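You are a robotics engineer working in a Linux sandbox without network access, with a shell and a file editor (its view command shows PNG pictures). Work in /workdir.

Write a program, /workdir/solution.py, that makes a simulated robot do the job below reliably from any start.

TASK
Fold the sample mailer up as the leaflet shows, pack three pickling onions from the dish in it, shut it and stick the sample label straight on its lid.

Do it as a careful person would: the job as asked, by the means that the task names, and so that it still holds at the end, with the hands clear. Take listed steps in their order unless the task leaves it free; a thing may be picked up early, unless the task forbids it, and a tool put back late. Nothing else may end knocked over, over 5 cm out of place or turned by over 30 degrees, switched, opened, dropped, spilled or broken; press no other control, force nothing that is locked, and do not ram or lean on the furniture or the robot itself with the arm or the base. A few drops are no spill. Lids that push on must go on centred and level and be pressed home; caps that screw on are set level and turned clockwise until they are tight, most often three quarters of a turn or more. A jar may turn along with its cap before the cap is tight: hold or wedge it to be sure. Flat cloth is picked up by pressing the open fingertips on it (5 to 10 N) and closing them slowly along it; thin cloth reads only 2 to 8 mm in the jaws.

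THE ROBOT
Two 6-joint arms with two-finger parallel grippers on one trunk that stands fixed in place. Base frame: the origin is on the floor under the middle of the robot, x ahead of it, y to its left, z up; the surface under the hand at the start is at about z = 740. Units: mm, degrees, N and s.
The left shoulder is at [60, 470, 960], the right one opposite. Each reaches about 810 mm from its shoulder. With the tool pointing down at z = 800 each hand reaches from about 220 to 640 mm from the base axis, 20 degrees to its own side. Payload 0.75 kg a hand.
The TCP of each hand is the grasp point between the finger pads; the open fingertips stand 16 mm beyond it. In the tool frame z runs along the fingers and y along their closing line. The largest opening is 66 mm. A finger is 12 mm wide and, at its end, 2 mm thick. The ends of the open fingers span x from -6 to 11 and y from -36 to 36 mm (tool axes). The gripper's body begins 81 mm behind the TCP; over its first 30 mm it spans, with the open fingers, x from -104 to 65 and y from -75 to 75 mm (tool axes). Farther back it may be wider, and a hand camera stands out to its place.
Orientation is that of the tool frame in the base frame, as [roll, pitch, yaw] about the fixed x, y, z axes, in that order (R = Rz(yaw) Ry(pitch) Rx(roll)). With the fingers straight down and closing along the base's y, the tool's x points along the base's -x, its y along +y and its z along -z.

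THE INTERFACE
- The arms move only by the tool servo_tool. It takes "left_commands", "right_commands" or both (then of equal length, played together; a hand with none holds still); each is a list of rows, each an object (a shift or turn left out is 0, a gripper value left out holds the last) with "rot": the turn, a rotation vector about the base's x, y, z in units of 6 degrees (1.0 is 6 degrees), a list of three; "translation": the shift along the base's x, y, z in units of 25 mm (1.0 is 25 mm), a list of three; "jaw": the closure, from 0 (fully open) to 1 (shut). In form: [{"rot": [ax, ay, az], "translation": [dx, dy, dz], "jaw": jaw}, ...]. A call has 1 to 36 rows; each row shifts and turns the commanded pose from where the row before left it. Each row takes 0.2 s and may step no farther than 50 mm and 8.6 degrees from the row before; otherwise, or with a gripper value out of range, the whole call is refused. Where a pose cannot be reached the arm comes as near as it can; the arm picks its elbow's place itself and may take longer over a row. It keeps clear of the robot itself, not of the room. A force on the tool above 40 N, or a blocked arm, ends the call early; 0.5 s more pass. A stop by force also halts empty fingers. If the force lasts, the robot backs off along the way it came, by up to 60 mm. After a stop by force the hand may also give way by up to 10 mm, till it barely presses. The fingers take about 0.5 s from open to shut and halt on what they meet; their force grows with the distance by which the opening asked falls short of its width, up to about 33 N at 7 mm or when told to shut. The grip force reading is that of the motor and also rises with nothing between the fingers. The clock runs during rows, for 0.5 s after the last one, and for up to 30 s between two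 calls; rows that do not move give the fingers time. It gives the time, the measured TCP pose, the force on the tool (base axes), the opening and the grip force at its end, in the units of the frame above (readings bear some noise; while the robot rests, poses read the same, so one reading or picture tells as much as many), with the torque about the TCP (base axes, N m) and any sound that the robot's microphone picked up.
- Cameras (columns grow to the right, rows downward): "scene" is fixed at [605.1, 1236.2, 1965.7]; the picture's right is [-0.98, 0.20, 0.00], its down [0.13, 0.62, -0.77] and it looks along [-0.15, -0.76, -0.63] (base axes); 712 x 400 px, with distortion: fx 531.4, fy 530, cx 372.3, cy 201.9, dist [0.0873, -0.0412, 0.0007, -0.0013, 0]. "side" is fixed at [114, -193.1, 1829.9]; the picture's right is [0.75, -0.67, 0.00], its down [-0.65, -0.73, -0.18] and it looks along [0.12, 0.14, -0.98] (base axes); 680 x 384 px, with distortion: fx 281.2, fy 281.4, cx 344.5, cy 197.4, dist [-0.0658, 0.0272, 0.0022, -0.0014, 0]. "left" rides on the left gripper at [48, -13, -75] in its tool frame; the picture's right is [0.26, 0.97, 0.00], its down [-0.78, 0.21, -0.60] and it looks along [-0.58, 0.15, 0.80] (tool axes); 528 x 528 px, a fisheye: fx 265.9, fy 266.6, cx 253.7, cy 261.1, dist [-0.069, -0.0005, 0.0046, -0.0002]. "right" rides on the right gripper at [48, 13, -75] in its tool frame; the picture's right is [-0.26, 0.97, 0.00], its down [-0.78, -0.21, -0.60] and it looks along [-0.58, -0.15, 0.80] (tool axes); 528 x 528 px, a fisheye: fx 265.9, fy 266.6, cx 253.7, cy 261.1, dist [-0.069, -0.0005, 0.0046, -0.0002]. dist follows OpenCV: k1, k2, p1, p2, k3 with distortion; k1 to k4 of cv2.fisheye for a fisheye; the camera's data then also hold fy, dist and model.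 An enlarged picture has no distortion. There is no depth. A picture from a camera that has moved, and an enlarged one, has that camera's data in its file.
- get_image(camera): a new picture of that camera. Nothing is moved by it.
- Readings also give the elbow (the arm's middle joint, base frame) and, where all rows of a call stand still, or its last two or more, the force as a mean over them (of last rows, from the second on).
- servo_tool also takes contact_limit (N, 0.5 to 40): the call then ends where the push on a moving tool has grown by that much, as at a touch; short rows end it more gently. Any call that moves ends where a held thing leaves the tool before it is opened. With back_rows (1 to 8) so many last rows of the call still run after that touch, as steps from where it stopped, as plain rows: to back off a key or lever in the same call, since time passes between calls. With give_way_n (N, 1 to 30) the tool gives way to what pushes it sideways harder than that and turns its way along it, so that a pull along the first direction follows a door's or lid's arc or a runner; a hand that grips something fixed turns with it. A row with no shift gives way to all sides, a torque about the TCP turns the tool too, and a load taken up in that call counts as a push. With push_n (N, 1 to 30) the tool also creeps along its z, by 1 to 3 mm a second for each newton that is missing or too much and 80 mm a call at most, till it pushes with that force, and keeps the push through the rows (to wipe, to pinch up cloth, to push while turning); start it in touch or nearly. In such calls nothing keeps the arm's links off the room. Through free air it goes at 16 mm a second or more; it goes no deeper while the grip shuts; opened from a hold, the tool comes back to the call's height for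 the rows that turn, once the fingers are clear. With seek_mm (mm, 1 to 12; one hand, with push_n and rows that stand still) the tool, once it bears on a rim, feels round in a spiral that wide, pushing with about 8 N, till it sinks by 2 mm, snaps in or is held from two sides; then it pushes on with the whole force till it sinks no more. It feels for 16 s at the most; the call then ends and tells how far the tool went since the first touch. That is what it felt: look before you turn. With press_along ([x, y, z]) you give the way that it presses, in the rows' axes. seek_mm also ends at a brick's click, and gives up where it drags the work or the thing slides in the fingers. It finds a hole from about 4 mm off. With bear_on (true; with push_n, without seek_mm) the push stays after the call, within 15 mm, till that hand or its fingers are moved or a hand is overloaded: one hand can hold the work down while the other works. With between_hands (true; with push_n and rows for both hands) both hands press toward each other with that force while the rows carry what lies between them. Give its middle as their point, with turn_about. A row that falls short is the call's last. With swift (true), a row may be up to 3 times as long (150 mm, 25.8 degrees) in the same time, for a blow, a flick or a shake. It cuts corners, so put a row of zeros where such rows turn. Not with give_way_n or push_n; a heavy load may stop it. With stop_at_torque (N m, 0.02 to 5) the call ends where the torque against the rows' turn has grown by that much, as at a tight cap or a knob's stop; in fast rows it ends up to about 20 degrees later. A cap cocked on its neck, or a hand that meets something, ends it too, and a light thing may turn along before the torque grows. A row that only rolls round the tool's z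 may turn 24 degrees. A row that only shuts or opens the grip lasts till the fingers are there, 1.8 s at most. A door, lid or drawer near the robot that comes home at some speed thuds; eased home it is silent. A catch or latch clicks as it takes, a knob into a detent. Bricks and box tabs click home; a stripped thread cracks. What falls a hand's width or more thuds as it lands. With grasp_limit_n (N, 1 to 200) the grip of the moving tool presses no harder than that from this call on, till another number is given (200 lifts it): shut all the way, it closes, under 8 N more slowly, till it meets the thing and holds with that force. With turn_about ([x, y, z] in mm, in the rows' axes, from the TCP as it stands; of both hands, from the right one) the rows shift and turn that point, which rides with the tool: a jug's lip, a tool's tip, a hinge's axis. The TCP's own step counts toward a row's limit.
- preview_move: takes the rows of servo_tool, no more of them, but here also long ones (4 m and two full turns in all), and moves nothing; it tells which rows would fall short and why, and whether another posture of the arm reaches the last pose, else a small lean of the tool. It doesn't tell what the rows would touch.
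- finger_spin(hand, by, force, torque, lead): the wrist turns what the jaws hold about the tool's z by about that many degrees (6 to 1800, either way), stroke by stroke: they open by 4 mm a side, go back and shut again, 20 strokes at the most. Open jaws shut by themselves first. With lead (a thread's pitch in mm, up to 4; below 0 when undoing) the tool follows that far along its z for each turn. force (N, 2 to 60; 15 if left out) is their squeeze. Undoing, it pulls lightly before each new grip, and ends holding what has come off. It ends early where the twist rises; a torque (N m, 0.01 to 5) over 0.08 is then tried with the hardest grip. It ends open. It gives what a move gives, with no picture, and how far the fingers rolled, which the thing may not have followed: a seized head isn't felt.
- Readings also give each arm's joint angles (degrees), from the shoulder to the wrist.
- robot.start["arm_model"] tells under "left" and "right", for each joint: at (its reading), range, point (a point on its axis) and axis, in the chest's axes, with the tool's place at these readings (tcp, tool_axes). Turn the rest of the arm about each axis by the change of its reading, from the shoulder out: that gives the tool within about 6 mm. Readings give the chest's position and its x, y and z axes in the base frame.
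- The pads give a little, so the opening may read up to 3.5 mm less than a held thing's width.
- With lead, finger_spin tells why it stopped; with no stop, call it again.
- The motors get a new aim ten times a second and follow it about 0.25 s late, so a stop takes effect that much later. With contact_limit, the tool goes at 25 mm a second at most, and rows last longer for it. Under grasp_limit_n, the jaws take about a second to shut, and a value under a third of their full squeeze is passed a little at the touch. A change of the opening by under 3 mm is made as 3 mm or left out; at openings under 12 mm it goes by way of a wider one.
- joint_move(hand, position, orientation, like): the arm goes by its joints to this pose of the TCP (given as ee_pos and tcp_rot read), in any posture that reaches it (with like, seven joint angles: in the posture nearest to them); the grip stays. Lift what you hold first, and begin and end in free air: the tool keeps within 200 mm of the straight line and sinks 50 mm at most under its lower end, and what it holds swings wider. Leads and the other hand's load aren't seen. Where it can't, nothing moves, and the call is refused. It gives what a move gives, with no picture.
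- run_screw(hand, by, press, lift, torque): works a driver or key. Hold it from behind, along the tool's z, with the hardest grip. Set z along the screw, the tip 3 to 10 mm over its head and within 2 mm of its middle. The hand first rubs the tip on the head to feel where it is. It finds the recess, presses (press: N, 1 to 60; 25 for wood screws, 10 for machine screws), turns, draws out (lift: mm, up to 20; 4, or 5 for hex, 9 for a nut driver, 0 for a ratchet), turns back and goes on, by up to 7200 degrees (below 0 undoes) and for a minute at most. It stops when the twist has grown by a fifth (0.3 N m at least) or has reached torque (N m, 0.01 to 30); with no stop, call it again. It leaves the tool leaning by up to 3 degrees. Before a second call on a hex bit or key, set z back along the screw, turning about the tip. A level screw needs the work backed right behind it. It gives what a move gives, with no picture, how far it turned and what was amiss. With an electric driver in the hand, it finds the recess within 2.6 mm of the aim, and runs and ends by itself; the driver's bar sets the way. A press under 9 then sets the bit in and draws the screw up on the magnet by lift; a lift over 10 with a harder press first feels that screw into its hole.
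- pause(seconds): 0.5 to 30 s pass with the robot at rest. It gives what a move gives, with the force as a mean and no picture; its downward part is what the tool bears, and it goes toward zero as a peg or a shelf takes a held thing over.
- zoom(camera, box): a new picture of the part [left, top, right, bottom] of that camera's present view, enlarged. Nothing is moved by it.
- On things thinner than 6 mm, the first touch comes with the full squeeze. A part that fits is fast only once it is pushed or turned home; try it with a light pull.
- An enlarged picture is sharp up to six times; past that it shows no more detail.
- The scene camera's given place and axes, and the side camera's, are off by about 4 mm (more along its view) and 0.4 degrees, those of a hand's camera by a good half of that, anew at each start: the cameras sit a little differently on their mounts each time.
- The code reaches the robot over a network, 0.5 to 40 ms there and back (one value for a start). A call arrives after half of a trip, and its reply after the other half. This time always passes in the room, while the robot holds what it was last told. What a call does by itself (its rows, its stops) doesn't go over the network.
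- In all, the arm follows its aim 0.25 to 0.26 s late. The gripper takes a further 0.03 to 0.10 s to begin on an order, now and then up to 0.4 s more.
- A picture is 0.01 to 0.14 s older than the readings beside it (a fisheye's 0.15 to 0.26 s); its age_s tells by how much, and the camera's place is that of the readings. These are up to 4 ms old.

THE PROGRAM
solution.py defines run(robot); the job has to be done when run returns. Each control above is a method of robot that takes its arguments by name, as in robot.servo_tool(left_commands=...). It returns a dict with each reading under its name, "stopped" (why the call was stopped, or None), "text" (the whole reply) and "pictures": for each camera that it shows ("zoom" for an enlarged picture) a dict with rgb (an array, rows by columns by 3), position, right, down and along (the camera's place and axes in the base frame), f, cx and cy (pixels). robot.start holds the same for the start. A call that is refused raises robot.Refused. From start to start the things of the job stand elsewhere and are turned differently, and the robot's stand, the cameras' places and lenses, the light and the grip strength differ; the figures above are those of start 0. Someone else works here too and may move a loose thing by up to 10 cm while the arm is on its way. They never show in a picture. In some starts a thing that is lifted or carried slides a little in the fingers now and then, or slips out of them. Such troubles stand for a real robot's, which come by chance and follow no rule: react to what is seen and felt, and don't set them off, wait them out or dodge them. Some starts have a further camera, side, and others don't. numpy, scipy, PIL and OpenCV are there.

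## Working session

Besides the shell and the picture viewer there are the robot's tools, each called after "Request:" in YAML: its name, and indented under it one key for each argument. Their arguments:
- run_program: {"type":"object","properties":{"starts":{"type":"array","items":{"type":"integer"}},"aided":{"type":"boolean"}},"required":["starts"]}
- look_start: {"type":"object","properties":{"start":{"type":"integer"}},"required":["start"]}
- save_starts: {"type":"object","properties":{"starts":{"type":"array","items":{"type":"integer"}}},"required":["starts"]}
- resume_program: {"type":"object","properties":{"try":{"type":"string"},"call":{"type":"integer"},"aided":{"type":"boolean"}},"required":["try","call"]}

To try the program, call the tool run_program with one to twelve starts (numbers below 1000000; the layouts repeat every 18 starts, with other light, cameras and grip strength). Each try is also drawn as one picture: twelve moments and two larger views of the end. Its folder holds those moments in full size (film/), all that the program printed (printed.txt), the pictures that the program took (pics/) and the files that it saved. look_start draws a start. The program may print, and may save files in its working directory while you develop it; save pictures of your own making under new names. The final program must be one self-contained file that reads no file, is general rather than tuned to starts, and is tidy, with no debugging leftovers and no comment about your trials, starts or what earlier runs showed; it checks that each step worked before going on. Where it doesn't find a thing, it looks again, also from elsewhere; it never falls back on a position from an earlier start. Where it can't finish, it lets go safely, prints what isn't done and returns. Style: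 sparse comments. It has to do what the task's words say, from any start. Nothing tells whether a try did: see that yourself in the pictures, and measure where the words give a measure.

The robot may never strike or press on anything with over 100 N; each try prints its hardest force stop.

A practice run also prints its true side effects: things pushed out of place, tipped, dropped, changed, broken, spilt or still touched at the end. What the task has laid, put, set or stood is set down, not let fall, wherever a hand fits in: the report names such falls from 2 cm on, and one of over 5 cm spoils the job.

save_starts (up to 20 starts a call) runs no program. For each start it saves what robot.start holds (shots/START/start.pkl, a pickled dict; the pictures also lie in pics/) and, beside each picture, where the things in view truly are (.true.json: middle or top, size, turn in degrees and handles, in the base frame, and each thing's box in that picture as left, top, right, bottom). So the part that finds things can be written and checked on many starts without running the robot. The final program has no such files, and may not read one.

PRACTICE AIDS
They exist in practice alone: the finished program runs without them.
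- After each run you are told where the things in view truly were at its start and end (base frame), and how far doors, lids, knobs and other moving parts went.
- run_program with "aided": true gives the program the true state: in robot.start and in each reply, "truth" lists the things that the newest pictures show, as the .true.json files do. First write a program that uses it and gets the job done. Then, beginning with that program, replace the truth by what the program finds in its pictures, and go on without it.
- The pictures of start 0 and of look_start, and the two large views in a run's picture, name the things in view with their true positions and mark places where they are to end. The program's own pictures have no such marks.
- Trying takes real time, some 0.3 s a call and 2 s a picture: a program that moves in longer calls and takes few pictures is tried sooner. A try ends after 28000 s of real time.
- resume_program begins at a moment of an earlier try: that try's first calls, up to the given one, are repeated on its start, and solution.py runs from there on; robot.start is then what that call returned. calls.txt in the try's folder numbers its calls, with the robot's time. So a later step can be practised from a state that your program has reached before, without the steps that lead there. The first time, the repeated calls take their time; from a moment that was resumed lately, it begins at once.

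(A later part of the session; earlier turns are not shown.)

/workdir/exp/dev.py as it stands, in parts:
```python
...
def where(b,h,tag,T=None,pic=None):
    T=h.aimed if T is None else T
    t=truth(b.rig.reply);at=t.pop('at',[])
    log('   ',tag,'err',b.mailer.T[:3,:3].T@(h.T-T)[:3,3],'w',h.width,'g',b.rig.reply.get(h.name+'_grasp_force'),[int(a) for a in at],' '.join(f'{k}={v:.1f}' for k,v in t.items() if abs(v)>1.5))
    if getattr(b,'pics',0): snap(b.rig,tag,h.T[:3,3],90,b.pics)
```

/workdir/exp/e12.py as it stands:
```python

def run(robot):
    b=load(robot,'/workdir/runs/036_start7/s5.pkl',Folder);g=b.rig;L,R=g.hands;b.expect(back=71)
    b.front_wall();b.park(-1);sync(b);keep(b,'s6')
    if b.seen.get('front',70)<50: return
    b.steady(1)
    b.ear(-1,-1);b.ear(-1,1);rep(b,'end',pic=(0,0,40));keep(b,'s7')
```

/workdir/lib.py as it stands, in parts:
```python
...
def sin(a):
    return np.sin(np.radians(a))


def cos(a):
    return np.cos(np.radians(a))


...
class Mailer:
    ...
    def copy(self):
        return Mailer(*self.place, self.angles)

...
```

View /workdir/v/a.png

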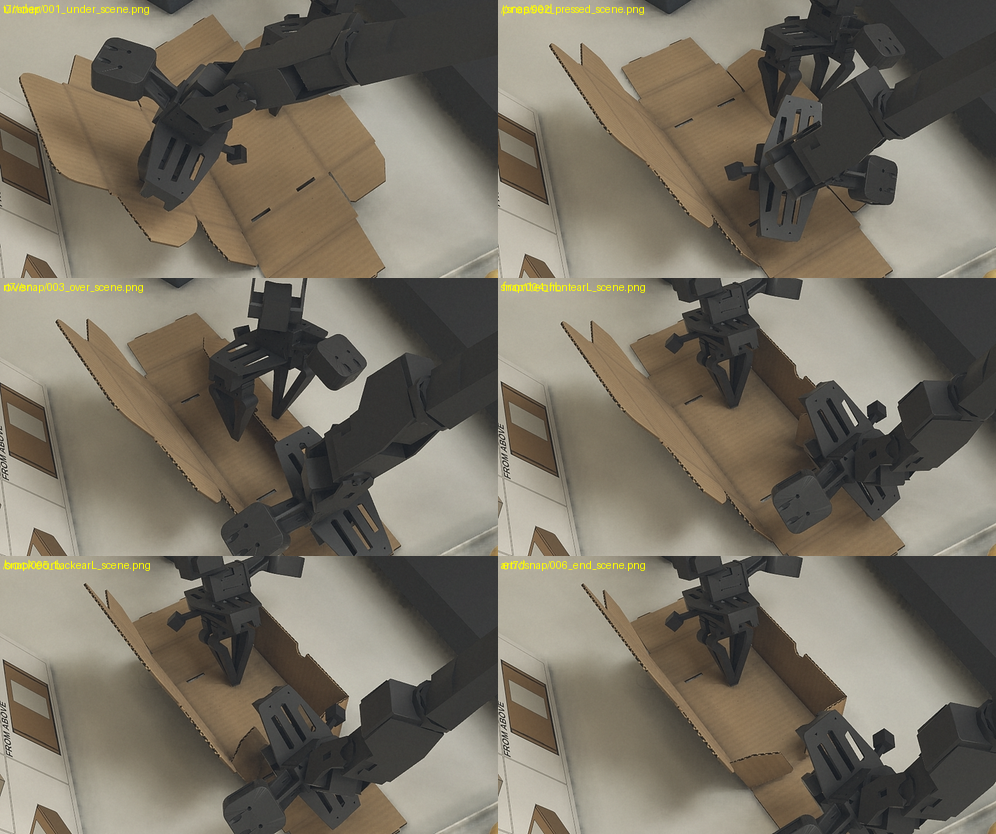

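```bash
cd /workdir
cat > sim2.py <<'E'
import numpy as np,cv2
from scipy.optimize import minimize
R=np.radians;Ls=[64.9,6.9,64.2];S=[np.linspace(0,l,int(l/1.2)) for l in Ls]
def chain(t):
    p=np.array([98.3,1.5]);a=0;P=[]
    for s,l,x in zip(S,Ls,t):
        a+=R(x);d=np.array([np.cos(a),np.sin(a)]);P.append(p+s[:,None]*d);p=p+l*d
    return np.vstack(P)
def fingers(u,w,tilt,gap):
    """(u,w): tip of the inner finger B; A lies outward"""
    b=np.array([np.sin(R(tilt)),np.cos(R(tilt))]);o=np.array([b[1],-b[0]]);B=np.array([u,w]);A=B+gap*o
    return [np.array([B,B+97*b-8*o,B+97*b-41*o,B-2*o]),np.array([A,A+2*o,A+97*b+41*o,A+97*b+8*o])]
def sd(P,Q):
    E=np.roll(Q,-1,0)-Q;n=np.stack([E[:,1],-E[:,0]],1);n/=np.linalg.norm(n,axis=1)[:,None]
    q=P[:,None]-Q;d=(q*n).sum(2).max(1);t=np.clip((q*E).sum(2)/(E*E).sum(1),0,1)
    return np.where(d<0,d,np.linalg.norm(q-t[...,None]*E,axis=2).min(1))
def run(path,t0=(0,0,0),stop=92,mu=.6,out='v/a.png'):
    t=np.array(t0,float);p=t.copy();K=np.array([4.3,4,4]);ims=[];prev=None
    for k,(a,b) in enumerate(zip(path,path[1:])):
        a,b=np.array(a,float),np.array(b,float)
        for s in np.linspace(0,1,int(np.abs(b-a).max()/1.0)+2)[1:]:
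            F=fingers(*(a+(b-a)*s));P0=chain(t);C=[]
            for j,Q in enumerate(F):
                if prev is None: break
                d=sd(P0,prev[j]);i=d.argmin();N=8*max(0,1.5-d[i])
                if N>0:
                    g=np.array([sd(P0[i:i+1]+e,prev[j])[0]-d[i] for e in np.eye(2)*.01]);g/=np.linalg.norm(g)+1e-12
                    C.append((i,N,np.array([-g[1],g[0]]),Q[0]-prev[j][0]))
            def E(x):
                P=chain(x);pp=np.maximum(p,.55*(x-10));e=np.maximum(x-(p/.55+10),0)
                v=(K*((x-p)**2/2-.55*e*e/2)).sum()*R(1)+.002*((x-t)**2).sum()
                v+=sum(4*max(0,1.5-sd(P,Q).min())**2 for Q in F)+4*max(0,1.5-P[:,1].min())**2+.5*max(0,x[0]-stop)**2
                for i,N,tt,m in C: v+=mu*N*np.sqrt(((P[i]-P0[i]-m)@tt)**2+.01)
                return v
            t=minimize(E,t,method='BFGS',options=dict(maxiter=25,gtol=.003)).x;p=np.maximum(p,.55*(t-10));prev=F
        P=chain(t);print(b.astype(int),t.round().astype(int),'N',[round(8*max(0,1.5-sd(P,Q).min()),1) for Q in F])
        im=np.full((260,300,3),255,np.uint8);f=lambda P:np.rint(np.stack([P[:,0]*1.2-20,255-P[:,1]*1.2],1)).astype(np.int32)
        for Q in F: cv2.fillPoly(im,[f(Q)],(90,90,90))
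        cv2.polylines(im,[f(np.vstack([[0,1.5],P]))],0,(40,110,180),2);ims.append(im[::,::])
    ims+=[ims[0]*0]*(-len(ims)%6);cv2.imwrite(out,cv2.resize(np.vstack([np.hstack(ims[i:i+6]) for i in range(0,len(ims),6)]),None,fx=.6,fy=.6,interpolation=cv2.INTER_AREA))
E
cat > t.py <<'E'
from sim2 import *
run([(245,25,25,0),(228,8,30,0),(200,15,38,0),(175,28,45,0),(150,45,45,0),(125,60,45,0),(102,68,45,0),(98,90,45,30),(80,100,40,66),(62,92,35,66),(50,70,25,60),(58,38,10,44),(75,26,4,26),(89,22,0,11)],t0=(0,3,20))
E
time python3 t.py
```

```text
[228   8  30   0] [ 1  4 21] N [np.float64(0.2), 0]
[200  15  38   0] [ 7 13 30] N [np.float64(0.9), 0]
[175  28  45   0] [17 15 31] N [np.float64(0.7), 0]
[150  45  45   0] [44  6 20] N [np.float64(2.1), 0]
[125  60  45   0] [68  3 20] N [np.float64(2.4), 0]
[102  68  45   0] [89  5 20] N [np.float64(3.5), 0]
[98 90 45 30] [81 14 28] N [np.float64(1.8), 0]
[ 80 100  40  66] [80 24 34] N [np.float64(1.3), 0]
[62 92 35 66] [82 35 38] N [np.float64(1.7), 0]
[50 70 25 60] [87 51 44] N [np.float64(2.5), 0]
[58 38 10 44] [86 73 61] N [np.float64(3.5), np.float64(1.7)]
[75 26  4 26] [84 80 78] N [np.float64(3.3), np.float64(9.2)]
[89 22  0 11] [85 84 92] N [np.float64(4.2), np.float64(11.9)]
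real	0m13.734s
user	0m13.383s
sys	0m0.141s
```

View /workdir/v/a.png

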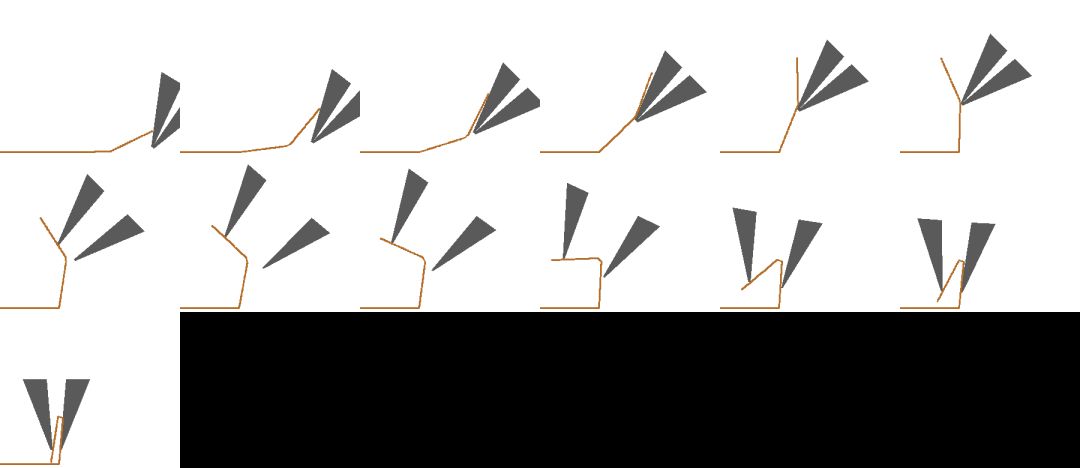

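```bash
cd /workdir && wc -l src/*.py exp/dev.py exp/e8.py exp/e12.py && cat src/a_head.py src/b_cam.py src/c_model.py
```

```text
   72 src/a_head.py
   68 src/b_cam.py
   87 src/c_model.py
  203 src/d_fit.py
  153 src/e_arm.py
  113 src/f_rig.py
  141 src/g_job.py
   83 src/h_fold.py
  126 exp/dev.py
   26 exp/e8.py
    7 exp/e12.py
 1079 total
"""Fold the sample mailer, pack three onions in it, shut it and label it."""
import cv2
import numpy as np
from scipy import ndimage
from scipy.optimize import least_squares
from scipy.spatial.transform import Rotation, Slerp

TABLE = 740.0
X, Y, Z = np.eye(3)


class Failed(Exception):
    pass


class OutOfReach(Failed):
    pass


def vec(*a):
    return np.array(a, float)


def unit(v):
    v = np.asarray(v, float)
    return v / np.linalg.norm(v)


def turn(axis, degrees):
    return Rotation.from_rotvec(unit(axis) * np.radians(degrees)).as_matrix()


def rotvec(R):
    return np.degrees(Rotation.from_matrix(R).as_rotvec())


def from_rotvec(v):
    return Rotation.from_rotvec(np.radians(v)).as_matrix()


def pose(R=np.eye(3), p=(0, 0, 0)):
    T = np.eye(4)
    T[:3, :3], T[:3, 3] = R, p
    return T


def apply(T, P):
    return np.asarray(P, float) @ T[:3, :3].T + T[:3, 3]


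def inv(T):
    return pose(T[:3, :3].T, -T[:3, :3].T @ T[:3, 3])


def wrap(a):
    return (a + 180) % 360 - 180


def sin(a):
    return np.sin(np.radians(a))


def cos(a):
    return np.cos(np.radians(a))


def aim(z, x):
    """Tool axes with the fingers along z and the camera's side toward x."""
    z = unit(z)
    x = unit(x - np.dot(x, z) * z)
    return np.column_stack([x, np.cross(z, x), z])


class View:
    """A picture with its camera."""

    def __init__(self, picture):
        self.rgb = picture["rgb"]
        axes = np.column_stack([picture["right"], picture["down"], picture["along"]])
        self.T = pose(Rotation.from_matrix(axes).as_matrix(), picture["position"])
        self.f = vec(picture["f"], picture.get("fy", picture["f"]))
        self.c = vec(picture["cx"], picture["cy"])
        self.k = picture.get("dist")
        self.fisheye = picture.get("model") == "fisheye"

    def project(self, P, T=None):
        q = apply(inv(self.T if T is None else T), P)
        x, y, z = q[..., 0], q[..., 1], q[..., 2]
        k = self.k
        if self.fisheye:
            r = np.hypot(x, y) + 1e-9
            t = np.minimum(np.arctan2(r, z), 1.6)
            s = t * t
            g = t * (1 + s * (k[0] + s * (k[1] + s * (k[2] + s * k[3])))) / r
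            u, v = x * g, y * g
        else:
            z = np.maximum(z, 1e-3)
            u, v = np.clip(x / z, -1.8, 1.8), np.clip(y / z, -1.8, 1.8)
            if k is not None:
                s = u * u + v * v
                g = 1 + np.minimum(s, 2) * (k[0] + np.minimum(s, 2) * k[1])
                u, v = (u * g + 2 * k[2] * u * v + k[3] * (s + 2 * u * u),
                        v * g + k[2] * (s + 2 * v * v) + 2 * k[3] * u * v)
        return np.stack([u, v], -1) * self.f + self.c

    def rays(self, pixels, T=None):
        q = (np.asarray(pixels, float).reshape(-1, 2) - self.c) / self.f
        if self.fisheye:
            k, d = self.k, np.linalg.norm(q, axis=1) + 1e-9
            t = d.copy()
            for _ in range(12):
                s = t * t
                t = d / (1 + s * (k[0] + s * (k[1] + s * (k[2] + s * k[3]))))
            r = np.column_stack([q * (np.sin(t) / d)[:, None], np.cos(t)])
        else:
            if self.k is not None:
                q = cv2.undistortPoints(q[:, None], np.eye(3), np.array(self.k, float))[:, 0]
            r = np.column_stack([q, np.ones(len(q))])
            r /= np.linalg.norm(r, axis=1)[:, None]
        return r @ (self.T if T is None else T)[:3, :3].T

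    def on_level(self, pixels, z):
        r, o = self.rays(pixels), self.T[:3, 3]
        return o + r * ((z - o[2]) / r[:, 2])[:, None]

    def inside(self, uv, margin=3):
        h, w = self.rgb.shape[:2]
        ok = (uv[..., 0] > margin) & (uv[..., 0] < w - 1 - margin)
        ok &= (uv[..., 1] > margin) & (uv[..., 1] < h - 1 - margin)
        if self.fisheye:
            ok &= np.linalg.norm((uv - self.c) / self.f, axis=-1) < 0.98
        return ok


def sample(image, uv):
    uv = np.asarray(uv, np.float32)
    flat = uv.reshape(-1, uv.shape[-2], 2)
    out = cv2.remap(image, flat[..., 0], flat[..., 1], cv2.INTER_LINEAR)
    return out.reshape(uv.shape[:-1] + image.shape[2:])


CARD = 3.0


def blank_panels():
    """Panels of the flat blank: parent, a point on the crease, the way out, outline."""
    def both(half):
        return half + [(-u, v) for u, v in half[::-1]]

    notch = [(10 * cos(a), -121.4 + 10 * sin(a)) for a in (0, 30, 60, 89)]
    panels = {
        "base": (None, (0, 0), (0, 1), both([(98.3, -56.5), (98.3, 56.5)])),
        "front": ("base", (0, -56.5), (0, -1), both(notch[::-1] + [(95, -121.4), (95, -56.5)])),
        "back": ("base", (0, 56.5), (0, 1), both([(95, 56.5), (95, 121.4)])),
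        "lid": ("back", (0, 121.4), (0, 1), both([(87.3, 121.4), (87.3, 231.2)])),
        "tuck": ("lid", (0, 231.2), (0, 1), both(
            [(82.3, 231.2), (82.3, 268), (80.3, 277), (76, 283), (70, 287.5), (62, 289.3)])),
    }
    ear = [(95, 58.8), (143.5, 58.8), (147, 62), (147, 103), (123.5, 117.6), (95, 119)]
    wing = [(87.3, 123), (101.7, 126.7), (113.3, 133.7), (123.3, 143), (135, 156.3),
            (142.5, 170), (142.5, 203.5), (87.3, 223.3)]
    for s, side in ((1, "R"), (-1, "L")):
        for name, parent, u, outline in (
                ("outer", "base", 98.3, [(98.3, -57.7), (163.2, -57.7), (163.2, 57.7), (98.3, 57.7)]),
                ("top", "outer" + side, 163.2, [(163.2, -54), (170.1, -53.6), (170.1, 53.6), (163.2, 54)]),
                ("inner", "top" + side, 170.1, [(170.1, -53.6), (234.3, -50.7), (234.3, 50.7), (170.1, 53.6)]),
                ("backear", "back", 95, ear),
                ("frontear", "front", 95, [(a, -b) for a, b in ear[::-1]]),
                ("wing", "lid", 87.3, wing)):
            panels[name + side] = (parent, (s * u, 0), (s, 0), [(s * a, b) for a, b in outline[::s]])
    return panels


PANELS = blank_panels()
CREASES = list(PANELS)[1:]


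def panel_frames(angles):
    """Where each panel lies in the mailer's frame (u right, v back, w up from the table)."""
    frames = {"base": pose(p=(0, 0, CARD / 2))}
    for name in CREASES:
        parent, at, out, _ = PANELS[name]
        c, s = cos(angles.get(name, 0)), sin(angles.get(name, 0))
        d, p = vec(*out, 0), vec(*at, 0)
        R = np.eye(3) + (c - 1) * (np.outer(d, d) + np.outer(Z, Z)) + s * (np.outer(Z, d) - np.outer(d, Z))
        frames[name] = frames[parent] @ pose(R, p - R @ p)
    return frames


def in_outline(name, q, margin=0.0):
    mask = OUTLINE_DEPTH[name]
    i = np.clip(np.rint(q[..., 1] + 130).astype(int), 0, mask.shape[0] - 1)
    j = np.clip(np.rint(q[..., 0] + 245).astype(int), 0, mask.shape[1] - 1)
    return mask[i, j] > margin


def outline_depth(outline):
    mask = np.zeros((430, 490), np.uint8)
    cv2.fillPoly(mask, [np.rint((np.array(outline) + (245, 130)) * 16).astype(np.int32)], 1, shift=4)
    return (ndimage.distance_transform_edt(mask) - ndimage.distance_transform_edt(1 - mask)).astype(np.float32)


OUTLINE_DEPTH = {name: outline_depth(p[3]) for name, p in PANELS.items()}


def edge_points(step=5.0):
    """Points along the panels' borders: panel, place, outward normal, and the panel beyond, if any."""
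    rows = []
    for k, (name, (parent, _, _, outline)) in enumerate(PANELS.items()):
        outline = np.array(outline, float)
        joined = [n for n, p in PANELS.items() if p[0] == name or n == parent]
        for a, b in zip(outline, np.roll(outline, -1, 0)):
            length = np.linalg.norm(b - a)
            if length < 4.5:
                continue
            n = vec(b[1] - a[1], a[0] - b[0]) / length
            count = max(1, int(length / step))
            for t in (np.arange(count) + 0.5) / count:
                p = a + t * (b - a)
                beyond = [list(PANELS).index(m) for m in joined if in_outline(m, p + 2 * n)]
                rows.append((k, *p, 0, *n, 0, beyond[0] if beyond else -1))
    rows = np.array(rows)
    return rows[:, 0].astype(int), rows[:, 1:4], rows[:, 4:7], rows[:, 7].astype(int)


EDGE_PANEL, EDGE_AT, EDGE_OUT, EDGE_BEYOND = edge_points()
```

```bash
cd /workdir && cat src/d_fit.py src/e_arm.py
```

```text
class Shot(View):
    """A view prepared for finding card in it, with what is known of its camera's error."""

    def __init__(self, picture, source=None, sigma=(0.7, 0.2)):
        super().__init__(picture)
        self.given, self.source, self.sigma = self.T, source, np.repeat(sigma, 3)
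        self.state = source.state() if source else None
        self.place()
        self.balance()

    def place(self):
        """Puts the camera where the calibration of its source says."""
        self.start, self.pivot, self.basis = self.given, self.given[:3, 3], None
        if self.source:
            self.start, self.pivot, self.basis = self.source.camera(self.given, self.state)
        self.T, self.error = self.start, np.zeros(6)

    def balance(self):
        grid = np.mgrid[190:620:8, -480:480:8, TABLE:TABLE + 1].reshape(3, -1).T
        uv = self.project(grid)
        rgb = cv2.GaussianBlur(self.rgb.astype(np.float32), (0, 0), 0.7)
        seen = sample(rgb, uv[None])[0][self.inside(uv)]
        if len(seen) < 30:
            seen = rgb[::8, ::8].reshape(-1, 3)
        seen = seen[seen[:, 2] >= np.percentile(seen[:, 2], 97) * 0.75]
        self.colour = c = rgb / np.maximum(np.median(seen, 0), 1)
        self.light = c.mean(2)
        self.warm = c[..., 0] - c[..., 2]
        soft = cv2.GaussianBlur(c, (0, 0), 0.8)
        self.ratio = 2 * (soft[..., 0] - soft[..., 2]) / (soft[..., 0] + soft[..., 2] + 0.08)
        self.card = np.clip((self.ratio - 0.2) / 0.16, 0, 1)
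        self.clear = (1 - self.card) * np.clip((self.light - 0.33) / 0.12, 0, 1)

    def moved(self, error):
        R = from_rotvec(error[3:])
        return pose(R, self.pivot + error[:3] - R @ self.pivot) @ self.start


class Mailer:
    """Where the mailer stands and how far each crease is folded."""

    def __init__(self, x, y, yaw, angles=None):
        self.place = vec(x, y, yaw)
        self.angles = dict.fromkeys(CREASES, 0.0)
        self.angles.update(angles or {})

    def copy(self):
        return Mailer(*self.place, self.angles)

    @property
    def T(self):
        return pose(turn(Z, self.place[2]), (*self.place[:2], TABLE))

    def frames(self):
        T = self.T
        return np.array([T @ F for F in panel_frames(self.angles).values()])


def first_hit(frames, origin, points, skip):
    """For each line of sight, the nearest panel crossed and how far along (1 is at the point)."""
    near, which = np.full(len(points), np.inf), np.full(len(points), -1)
    for k, name in enumerate(PANELS):
        to_panel = inv(frames[k])
        o = apply(to_panel, origin)
        d = apply(to_panel, points) - o
        t = -o[2] / np.where(np.abs(d[:, 2]) < 1e-9, 1e-9, d[:, 2])
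        hit = (t > 0) & (t < near) & (skip != k) & in_outline(name, o + d * t[:, None])
        near[hit], which[hit] = t[hit], k
    return near, which


def visible_edges(shot, frames):
    """Model edges in view: panel, point on it, pixel, pixel normal, whether on the outline."""
    eye = shot.T[:3, 3]
    facing = np.einsum("ki,ki->k", frames[:, :3, 2], eye - frames[:, :3, 3])
    F = frames[EDGE_PANEL]
    local = EDGE_AT + np.outer(np.sign(facing)[EDGE_PANEL] * CARD / 2, Z)
    crease = EDGE_BEYOND >= 0
    local[crease] += EDGE_OUT[crease] * 1.0
    P = np.einsum("kij,kj->ki", F[:, :3, :3], local) + F[:, :3, 3]
    out = np.einsum("kij,kj->ki", F[:, :3, :3], EDGE_OUT)
    along = np.cross(F[:, :3, 2], out)
    uv = shot.project(P)
    t = shot.project(P + along * 0.5) - uv
    n = np.column_stack([t[:, 1], -t[:, 0]]) / (np.linalg.norm(t, axis=1)[:, None] + 1e-9)
    spread = np.einsum("ki,ki->k", n, shot.project(P + out) - uv)
    n *= np.sign(spread)[:, None]
    distance = np.linalg.norm(P - eye, axis=1)
    near, _ = first_hit(frames, eye, P - out * 2, EDGE_PANEL)
    ok = shot.inside(uv, 6) & ((1 - near) * distance < 4) & (np.abs(spread) > 0.1)
    ok &= np.abs(facing[EDGE_PANEL]) / distance > 0.12
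    beside = eye + shot.rays(uv + n * 5) * distance[:, None]
    near, behind = first_hit(frames, eye, beside, EDGE_PANEL)
    near2, _ = first_hit(frames, eye, eye + shot.rays(uv + n * 2.5) * distance[:, None], EDGE_PANEL)
    outline = (behind < 0) & ~np.isfinite(near2)
    bent = np.einsum("ki,ki->k", F[:, :3, 2], frames[behind][:, :3, 2]) < 0.9
    gap = np.abs(np.einsum("ki,ki->k", frames[behind][:, :3, 2], P - frames[behind][:, :3, 3]))
    inner = (behind >= 0) & ((gap > 7) | (crease & bent & (behind == EDGE_BEYOND)))
    outline &= ~crease | (np.einsum("ki,ki->k", F[:, :3, 2], frames[EDGE_BEYOND][:, :3, 2]) < 0.9)
    ok &= outline | inner
    return EDGE_PANEL[ok], local[ok], uv[ok], n[ok], outline[ok]


def find_edges(shot, uv, n, outline, reach):
    """How far along each normal the edge shows in the picture, and how surely."""
    d = np.arange(-reach - 7, reach + 8)
    side = np.column_stack([-n[:, 1], n[:, 0]])
    line = uv[:, None] + n[:, None] * d[None, :, None]
    valid = shot.inside(line, 1)
    stack = np.dstack([shot.card, shot.clear, shot.warm, np.log(shot.colour[..., 0] + 0.05)])
    profile = sum(sample(stack, line + side[:, None] * k) for k in (-1.5, 0, 1.5)) / 3
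    card, clear, warm, red = np.moveaxis(profile, -1, 0)

    def window(a, first, last):
        return sum(np.roll(a, -k, 1) for k in range(first, last + 1)) / (last - first + 1)

    fall = (np.roll(warm, 1, 1) - np.roll(warm, -1, 1)) / (window(warm, -4, -2).clip(0.03) + 0.02)
    rim = window(card * valid, -4, -2) * window(clear * valid, 3, 5) * np.clip(fall, 0, 1) / 0.4
    step = np.abs(np.roll(red, 1, 1) - np.roll(red, -1, 1))
    fold = window(card * valid, -5, -2) * window(card * valid, 2, 5) * np.clip(step / 0.16, 0, 1.5) * 0.7
    score = np.where(outline[:, None], rim, fold)[:, 6:-6]
    d = d[6:-6]
    best = np.argmax(np.minimum(score[:, 1:-1], 1) * (1 - 0.5 * (d[1:-1] / (reach + 1.0)) ** 2)
                     + 0.01 * score[:, 1:-1], 1) + 1
    k = np.arange(len(uv))
    for _ in range(2):
        best = np.clip(best + np.argmax([score[k, best + j] for j in (-1, 0, 1)], 0) - 1, 1, len(d) - 2)
    a, b, c = score[k, best - 1], score[k, best], score[k, best + 1]
    shift = np.clip(0.5 * (c - a) / np.maximum(2 * b - a - c, 1e-6), -0.5, 0.5)
    weight = np.clip((b - 0.25) / 0.35, 0, 1) * np.where(outline, 1, 0.5)
    return d[best] + shift, weight


def fit(mailer, shots, place_sigma=(5, 5, 2), free=None, reaches=(24, 14, 8, 4, 3), learn=False):
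    """Moves the model and the cameras till the edges match. free: crease -> doubt in degrees."""
    free = free or {}
    names = list(free)
    count = 3 + len(names)
    prior = np.r_[mailer.place, [mailer.angles[c] for c in names], np.zeros(6 * len(shots))]
    sigma = np.concatenate([place_sigma, list(free.values())] + [s.sigma for s in shots])
    spread = np.diag(sigma ** 2.0)
    bases = {}
    for i, shot in enumerate(shots):
        if shot.source:
            B = bases.setdefault(shot.source, np.zeros((len(sigma), shot.basis.shape[1])))
            B[count + 6 * i:count + 6 * i + 6] = shot.basis
    for source, B in bases.items():
        spread += B @ source.spread @ B.T
    stiffness = np.linalg.inv(spread)
    x = np.concatenate([prior[:count]] + [s.error for s in shots])

    def model(x):
        return Mailer(*x[:3], {**mailer.angles, **dict(zip(names, x[3:count]))})

    def world(frames, panel, local):
        F = frames[panel]
        return np.einsum("kij,kj->ki", F[:, :3, :3], local) + F[:, :3, 3]

    for reach in reaches:
        frames = model(x).frames()
        nudged = [model(x + 0.05 * e).frames() for e in np.eye(len(x))[:count]]
        rows = []
        for i, shot in enumerate(shots):
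            mine = slice(count + 6 * i, count + 6 * i + 6)
            shot.T = shot.moved(x[mine])
            panel, local, uv, n, outline = visible_edges(shot, frames)
            shot.matches = None
            if not len(uv):
                continue
            d, w = find_edges(shot, uv, n, outline, reach)
            J = np.zeros((len(uv), len(x)))
            for j in range(count):
                J[:, j] = np.sum(n * (shot.project(world(nudged[j], panel, local)) - uv), 1) / 0.05
            P = world(frames, panel, local)
            for j, e in enumerate(np.eye(6)):
                J[:, mine.start + j] = np.sum(n * (shot.project(P, shot.moved(x[mine] + 0.05 * e)) - uv), 1) / 0.05
            shot.matches = (uv, n, d, w, outline, panel)
            rows.append((J, d, w))
        if not rows:
            break
        J, d, w = (np.concatenate(a) for a in zip(*rows))
        step = np.zeros(len(x))
        for scale in (0.6, 0.4, 0.25, 0.25):
            scale = max(reach * scale, 1.0)
            W = w / (1 + ((d - J @ step) / scale) ** 2) ** 2 / (9 + 2 * scale ** 2)
            H = J.T @ (J * W[:, None]) + stiffness
            step = np.linalg.solve(H, J.T @ (W * d) + stiffness @ (prior - x))
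        x = x + step
    found = model(x)
    found.doubt = dict(zip(["x", "y", "yaw"] + names, np.sqrt(np.diag(np.linalg.inv(H))))) if rows else {}
    found.support = float(np.sum(w * (np.abs(d - J @ step) < 1.5))) if rows else 0.0
    found.cost = float((x - prior) @ stiffness @ (x - prior))
    for i, shot in enumerate(shots):
        shot.error = x[count + 6 * i:count + 6 * i + 6]
        shot.T = shot.moved(shot.error)
    if learn and rows:
        for source, B in bases.items():
            gain = source.spread @ B.T @ stiffness
            source.errors = source.errors + gain @ (x - prior)
            source.spread = source.spread - gain @ (spread - np.linalg.inv(H)) @ gain.T
    return found


JOINTS = (0, 1, 3, 4, 5, 6)
STIFFNESS = vec(1.3, 4.0, 4.5, 0.7, 2.6, 0.15)  # N m a degree


class FixedCamera:
    """A room camera's error of place and aim."""

    def __init__(self):
        self.errors = np.zeros(6)
        self.spread = np.diag(np.repeat([5.0, 0.4], 3) ** 2)

    def state(self):
        return None

    def camera(self, given, state):
        T = shifted(given, self.errors)
        return T, T[:3, 3], np.eye(6)


class Hand:
    """One arm: its readings, its last command, and the model of where it truly is."""

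    def __init__(self, name, start):
        self.name, self.side = name, 1 if name == "left" else -1
        model = start["arm_model"][name]
        chest = vec(*start["chest position"])
        self.at = np.array(model["at"])[list(JOINTS)]
        self.range = np.array(model["range"])[list(JOINTS)]
        self.points = np.array(model["point"])[list(JOINTS)] + chest
        self.axes = np.array([unit(model["axis"][j]) for j in JOINTS])
        axes = Rotation.from_matrix(np.array(model["tool_axes"]).T).as_matrix()
        self.home = pose(axes, model["tcp"] + chest)
        self.update(start)
        self.jaw, self.push = 0.0, np.zeros(3)
        self.goal, self.bend, self.lean = self.q.copy(), np.zeros(6), np.zeros(6)
        # A joint rests short of its command: by its play in the way it last went, and by its sag.
        self.lag = vec(0.18, 0.7, 0.4, 0.16, 0.18, 0.12, 0.66, 0.53, 0.38, 0.38, 0.2, 0.7, 0.4)
        self.lag_spread = np.diag(np.r_[2, 2, 3, 0.8, 0.5, 0.2, 0.03 + 0.12 * self.lag] ** 2)
        self.command = self.chain(self.q + self.lag_terms(self.q) @ self.lag)[0]
        # Joint offsets, then the shift and turn of the camera on its mount.
        self.errors = np.zeros(12)
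        self.spread = np.diag(vec(0.6, 0.8, 0.8, 2.5, 2.5, 3.5, 2.5, 2.5, 2.5, 0.25, 0.25, 0.25) ** 2)
        self.local = np.zeros(6)

    def update(self, reply):
        n = self.name
        R = Rotation.from_euler("xyz", reply[n + "_tcp_rot"], degrees=True).as_matrix()
        self.read = pose(R, reply[n + "_ee_pos"])
        self.q = np.array(reply[n + "_joint angles"], float)[list(JOINTS)]
        self.force = vec(*reply[n + "_ft_force"])
        self.width = reply[n + "_gripper_width"]

    def lag_terms(self, q):
        T, axes, points = self.chain(q)
        weight = T[:3, 3] - 120 * T[:3, 2]
        levers = ((1, (weight - points[1]) / 400), (2, (weight - points[2]) / 300),
                  (1, (points[2] - points[1]) / 300), (3, T[:3, 2]), (4, T[:3, 2]))
        A = np.hstack([np.diag(self.lean), np.zeros((6, 7))])
        for k, (j, lever) in enumerate(levers):
            A[j, 6 + k] = axes[j] @ np.cross(lever, Z)
        for j in (1, 2):
            A[j, 10 + j] = self.lean[j] * (abs(A[j, 5 + j]) - 1)
        return A

    def learn_lag(self, drift):
        """Refines the lag, and where the command really lies, from a hand at rest in free air."""
        J, P = self.jacobian(self.q)[1], self.lag_spread
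        P[:3, :3] += np.eye(3) * drift ** 2
        H = np.hstack([-np.eye(6), J @ self.lag_terms(self.q)])
        H[3:, 3:6] = -self.read[:3, :3]
        noise = J @ np.diag((0.25 + self.lag[:6] * (1 - np.abs(self.lean))) ** 2) @ J.T + 0.01 * np.eye(6)
        gain = P @ H.T @ np.linalg.inv(H @ P @ H.T + noise)
        step = gain @ (difference(self.command, self.read) - H[:, 6:] @ self.lag)
        self.lag_spread = P - gain @ H @ P
        self.lag = self.lag + step[6:]
        self.command = shifted(self.command, np.r_[step[:3], self.read[:3, :3] @ step[3:6]])

    def chain(self, q):
        """Tool pose, and each joint's axis and point, at these joint angles."""
        T, axes, points = np.eye(4), [], []
        turns = Rotation.from_rotvec(self.axes * np.radians(q - self.at)[:, None]).as_matrix()
        for R, a, p in zip(turns, self.axes, self.points):
            axes.append(T[:3, :3] @ a)
            points.append(apply(T, p))
            T = T @ pose(R, p - R @ p)
        return T @ self.home, np.array(axes), np.array(points)

    def jacobian(self, q):
        T, axes, points = self.chain(q)
        return T, np.vstack([np.radians(np.cross(axes, T[:3, 3] - points)).T, axes.T])

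    def state(self):
        return self.q.copy(), self.read.copy()

    def corrected(self, q, read):
        return self.chain(q + self.errors[:6])[0] @ inv(self.chain(q)[0]) @ read

    def camera(self, given, state):
        """True camera pose, the TCP, and how both change with each calibration error."""
        tool = self.corrected(*state)
        T = tool @ shifted(np.eye(4), self.errors[6:]) @ inv(state[1]) @ given
        J = self.jacobian(state[0] + self.errors[:6])[1]
        return T, tool[:3, 3], np.hstack([J, np.kron(np.eye(2), tool[:3, :3])])

    @property
    def T(self):
        """Where the tool truly is."""
        return shifted(self.corrected(self.q, self.read), self.local)

    @property
    def aimed(self):
        """Where the tool is meant to be."""
        return shifted(self.chain(self.goal + self.errors[:6])[0], self.local)

    def deflection(self, q, force):
        return np.degrees(self.jacobian(q)[1][:3].T @ force) / 1000 / STIFFNESS

    def solve(self, target, q, offset=0.0):
        """Joint angles near q that give this pose, and by how much they miss it."""
        scale = vec(1, 1, 1, 3, 3, 3)
        for _ in range(30):
            T, J = self.jacobian(q)
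            e = difference(target, T) * scale
            if np.abs(e).max() < 0.05:
                break
            J = J * scale[:, None]
            step = np.linalg.solve(J.T @ J + 0.01 * np.eye(6), J.T @ e)
            q = np.clip(q + step / max(1, np.abs(step).max() / 15), *(self.range.T + [[3], [-3]] + offset))
        return q, np.abs(e).max()

    def posture(self, target):
        """Joint angles for a pose, with the elbow up and the wrist bent down."""
        for roll in (0, 110, -110):
            q, miss = self.solve(shifted(target, -self.local), vec(40, 20, 80, 0, 70, roll), self.errors[:6])
            if miss < 1.5 and q[4] > 0:
                return q - self.errors[:6]
        raise OutOfReach(f"the {self.name} hand can't reach {np.round(target[:3, 3])}")


def difference(A, B):
    return np.r_[A[:3, 3] - B[:3, 3], rotvec(A[:3, :3] @ B[:3, :3].T)]


def shifted(T, d):
    d = np.asarray(d, float)
    R = T[:3, :3] if len(d) == 3 else from_rotvec(d[3:]) @ T[:3, :3]
    return pose(R, T[:3, 3] + d[:3])


def between(A, B, t):
    return shifted(A, difference(B, A) * t)
```

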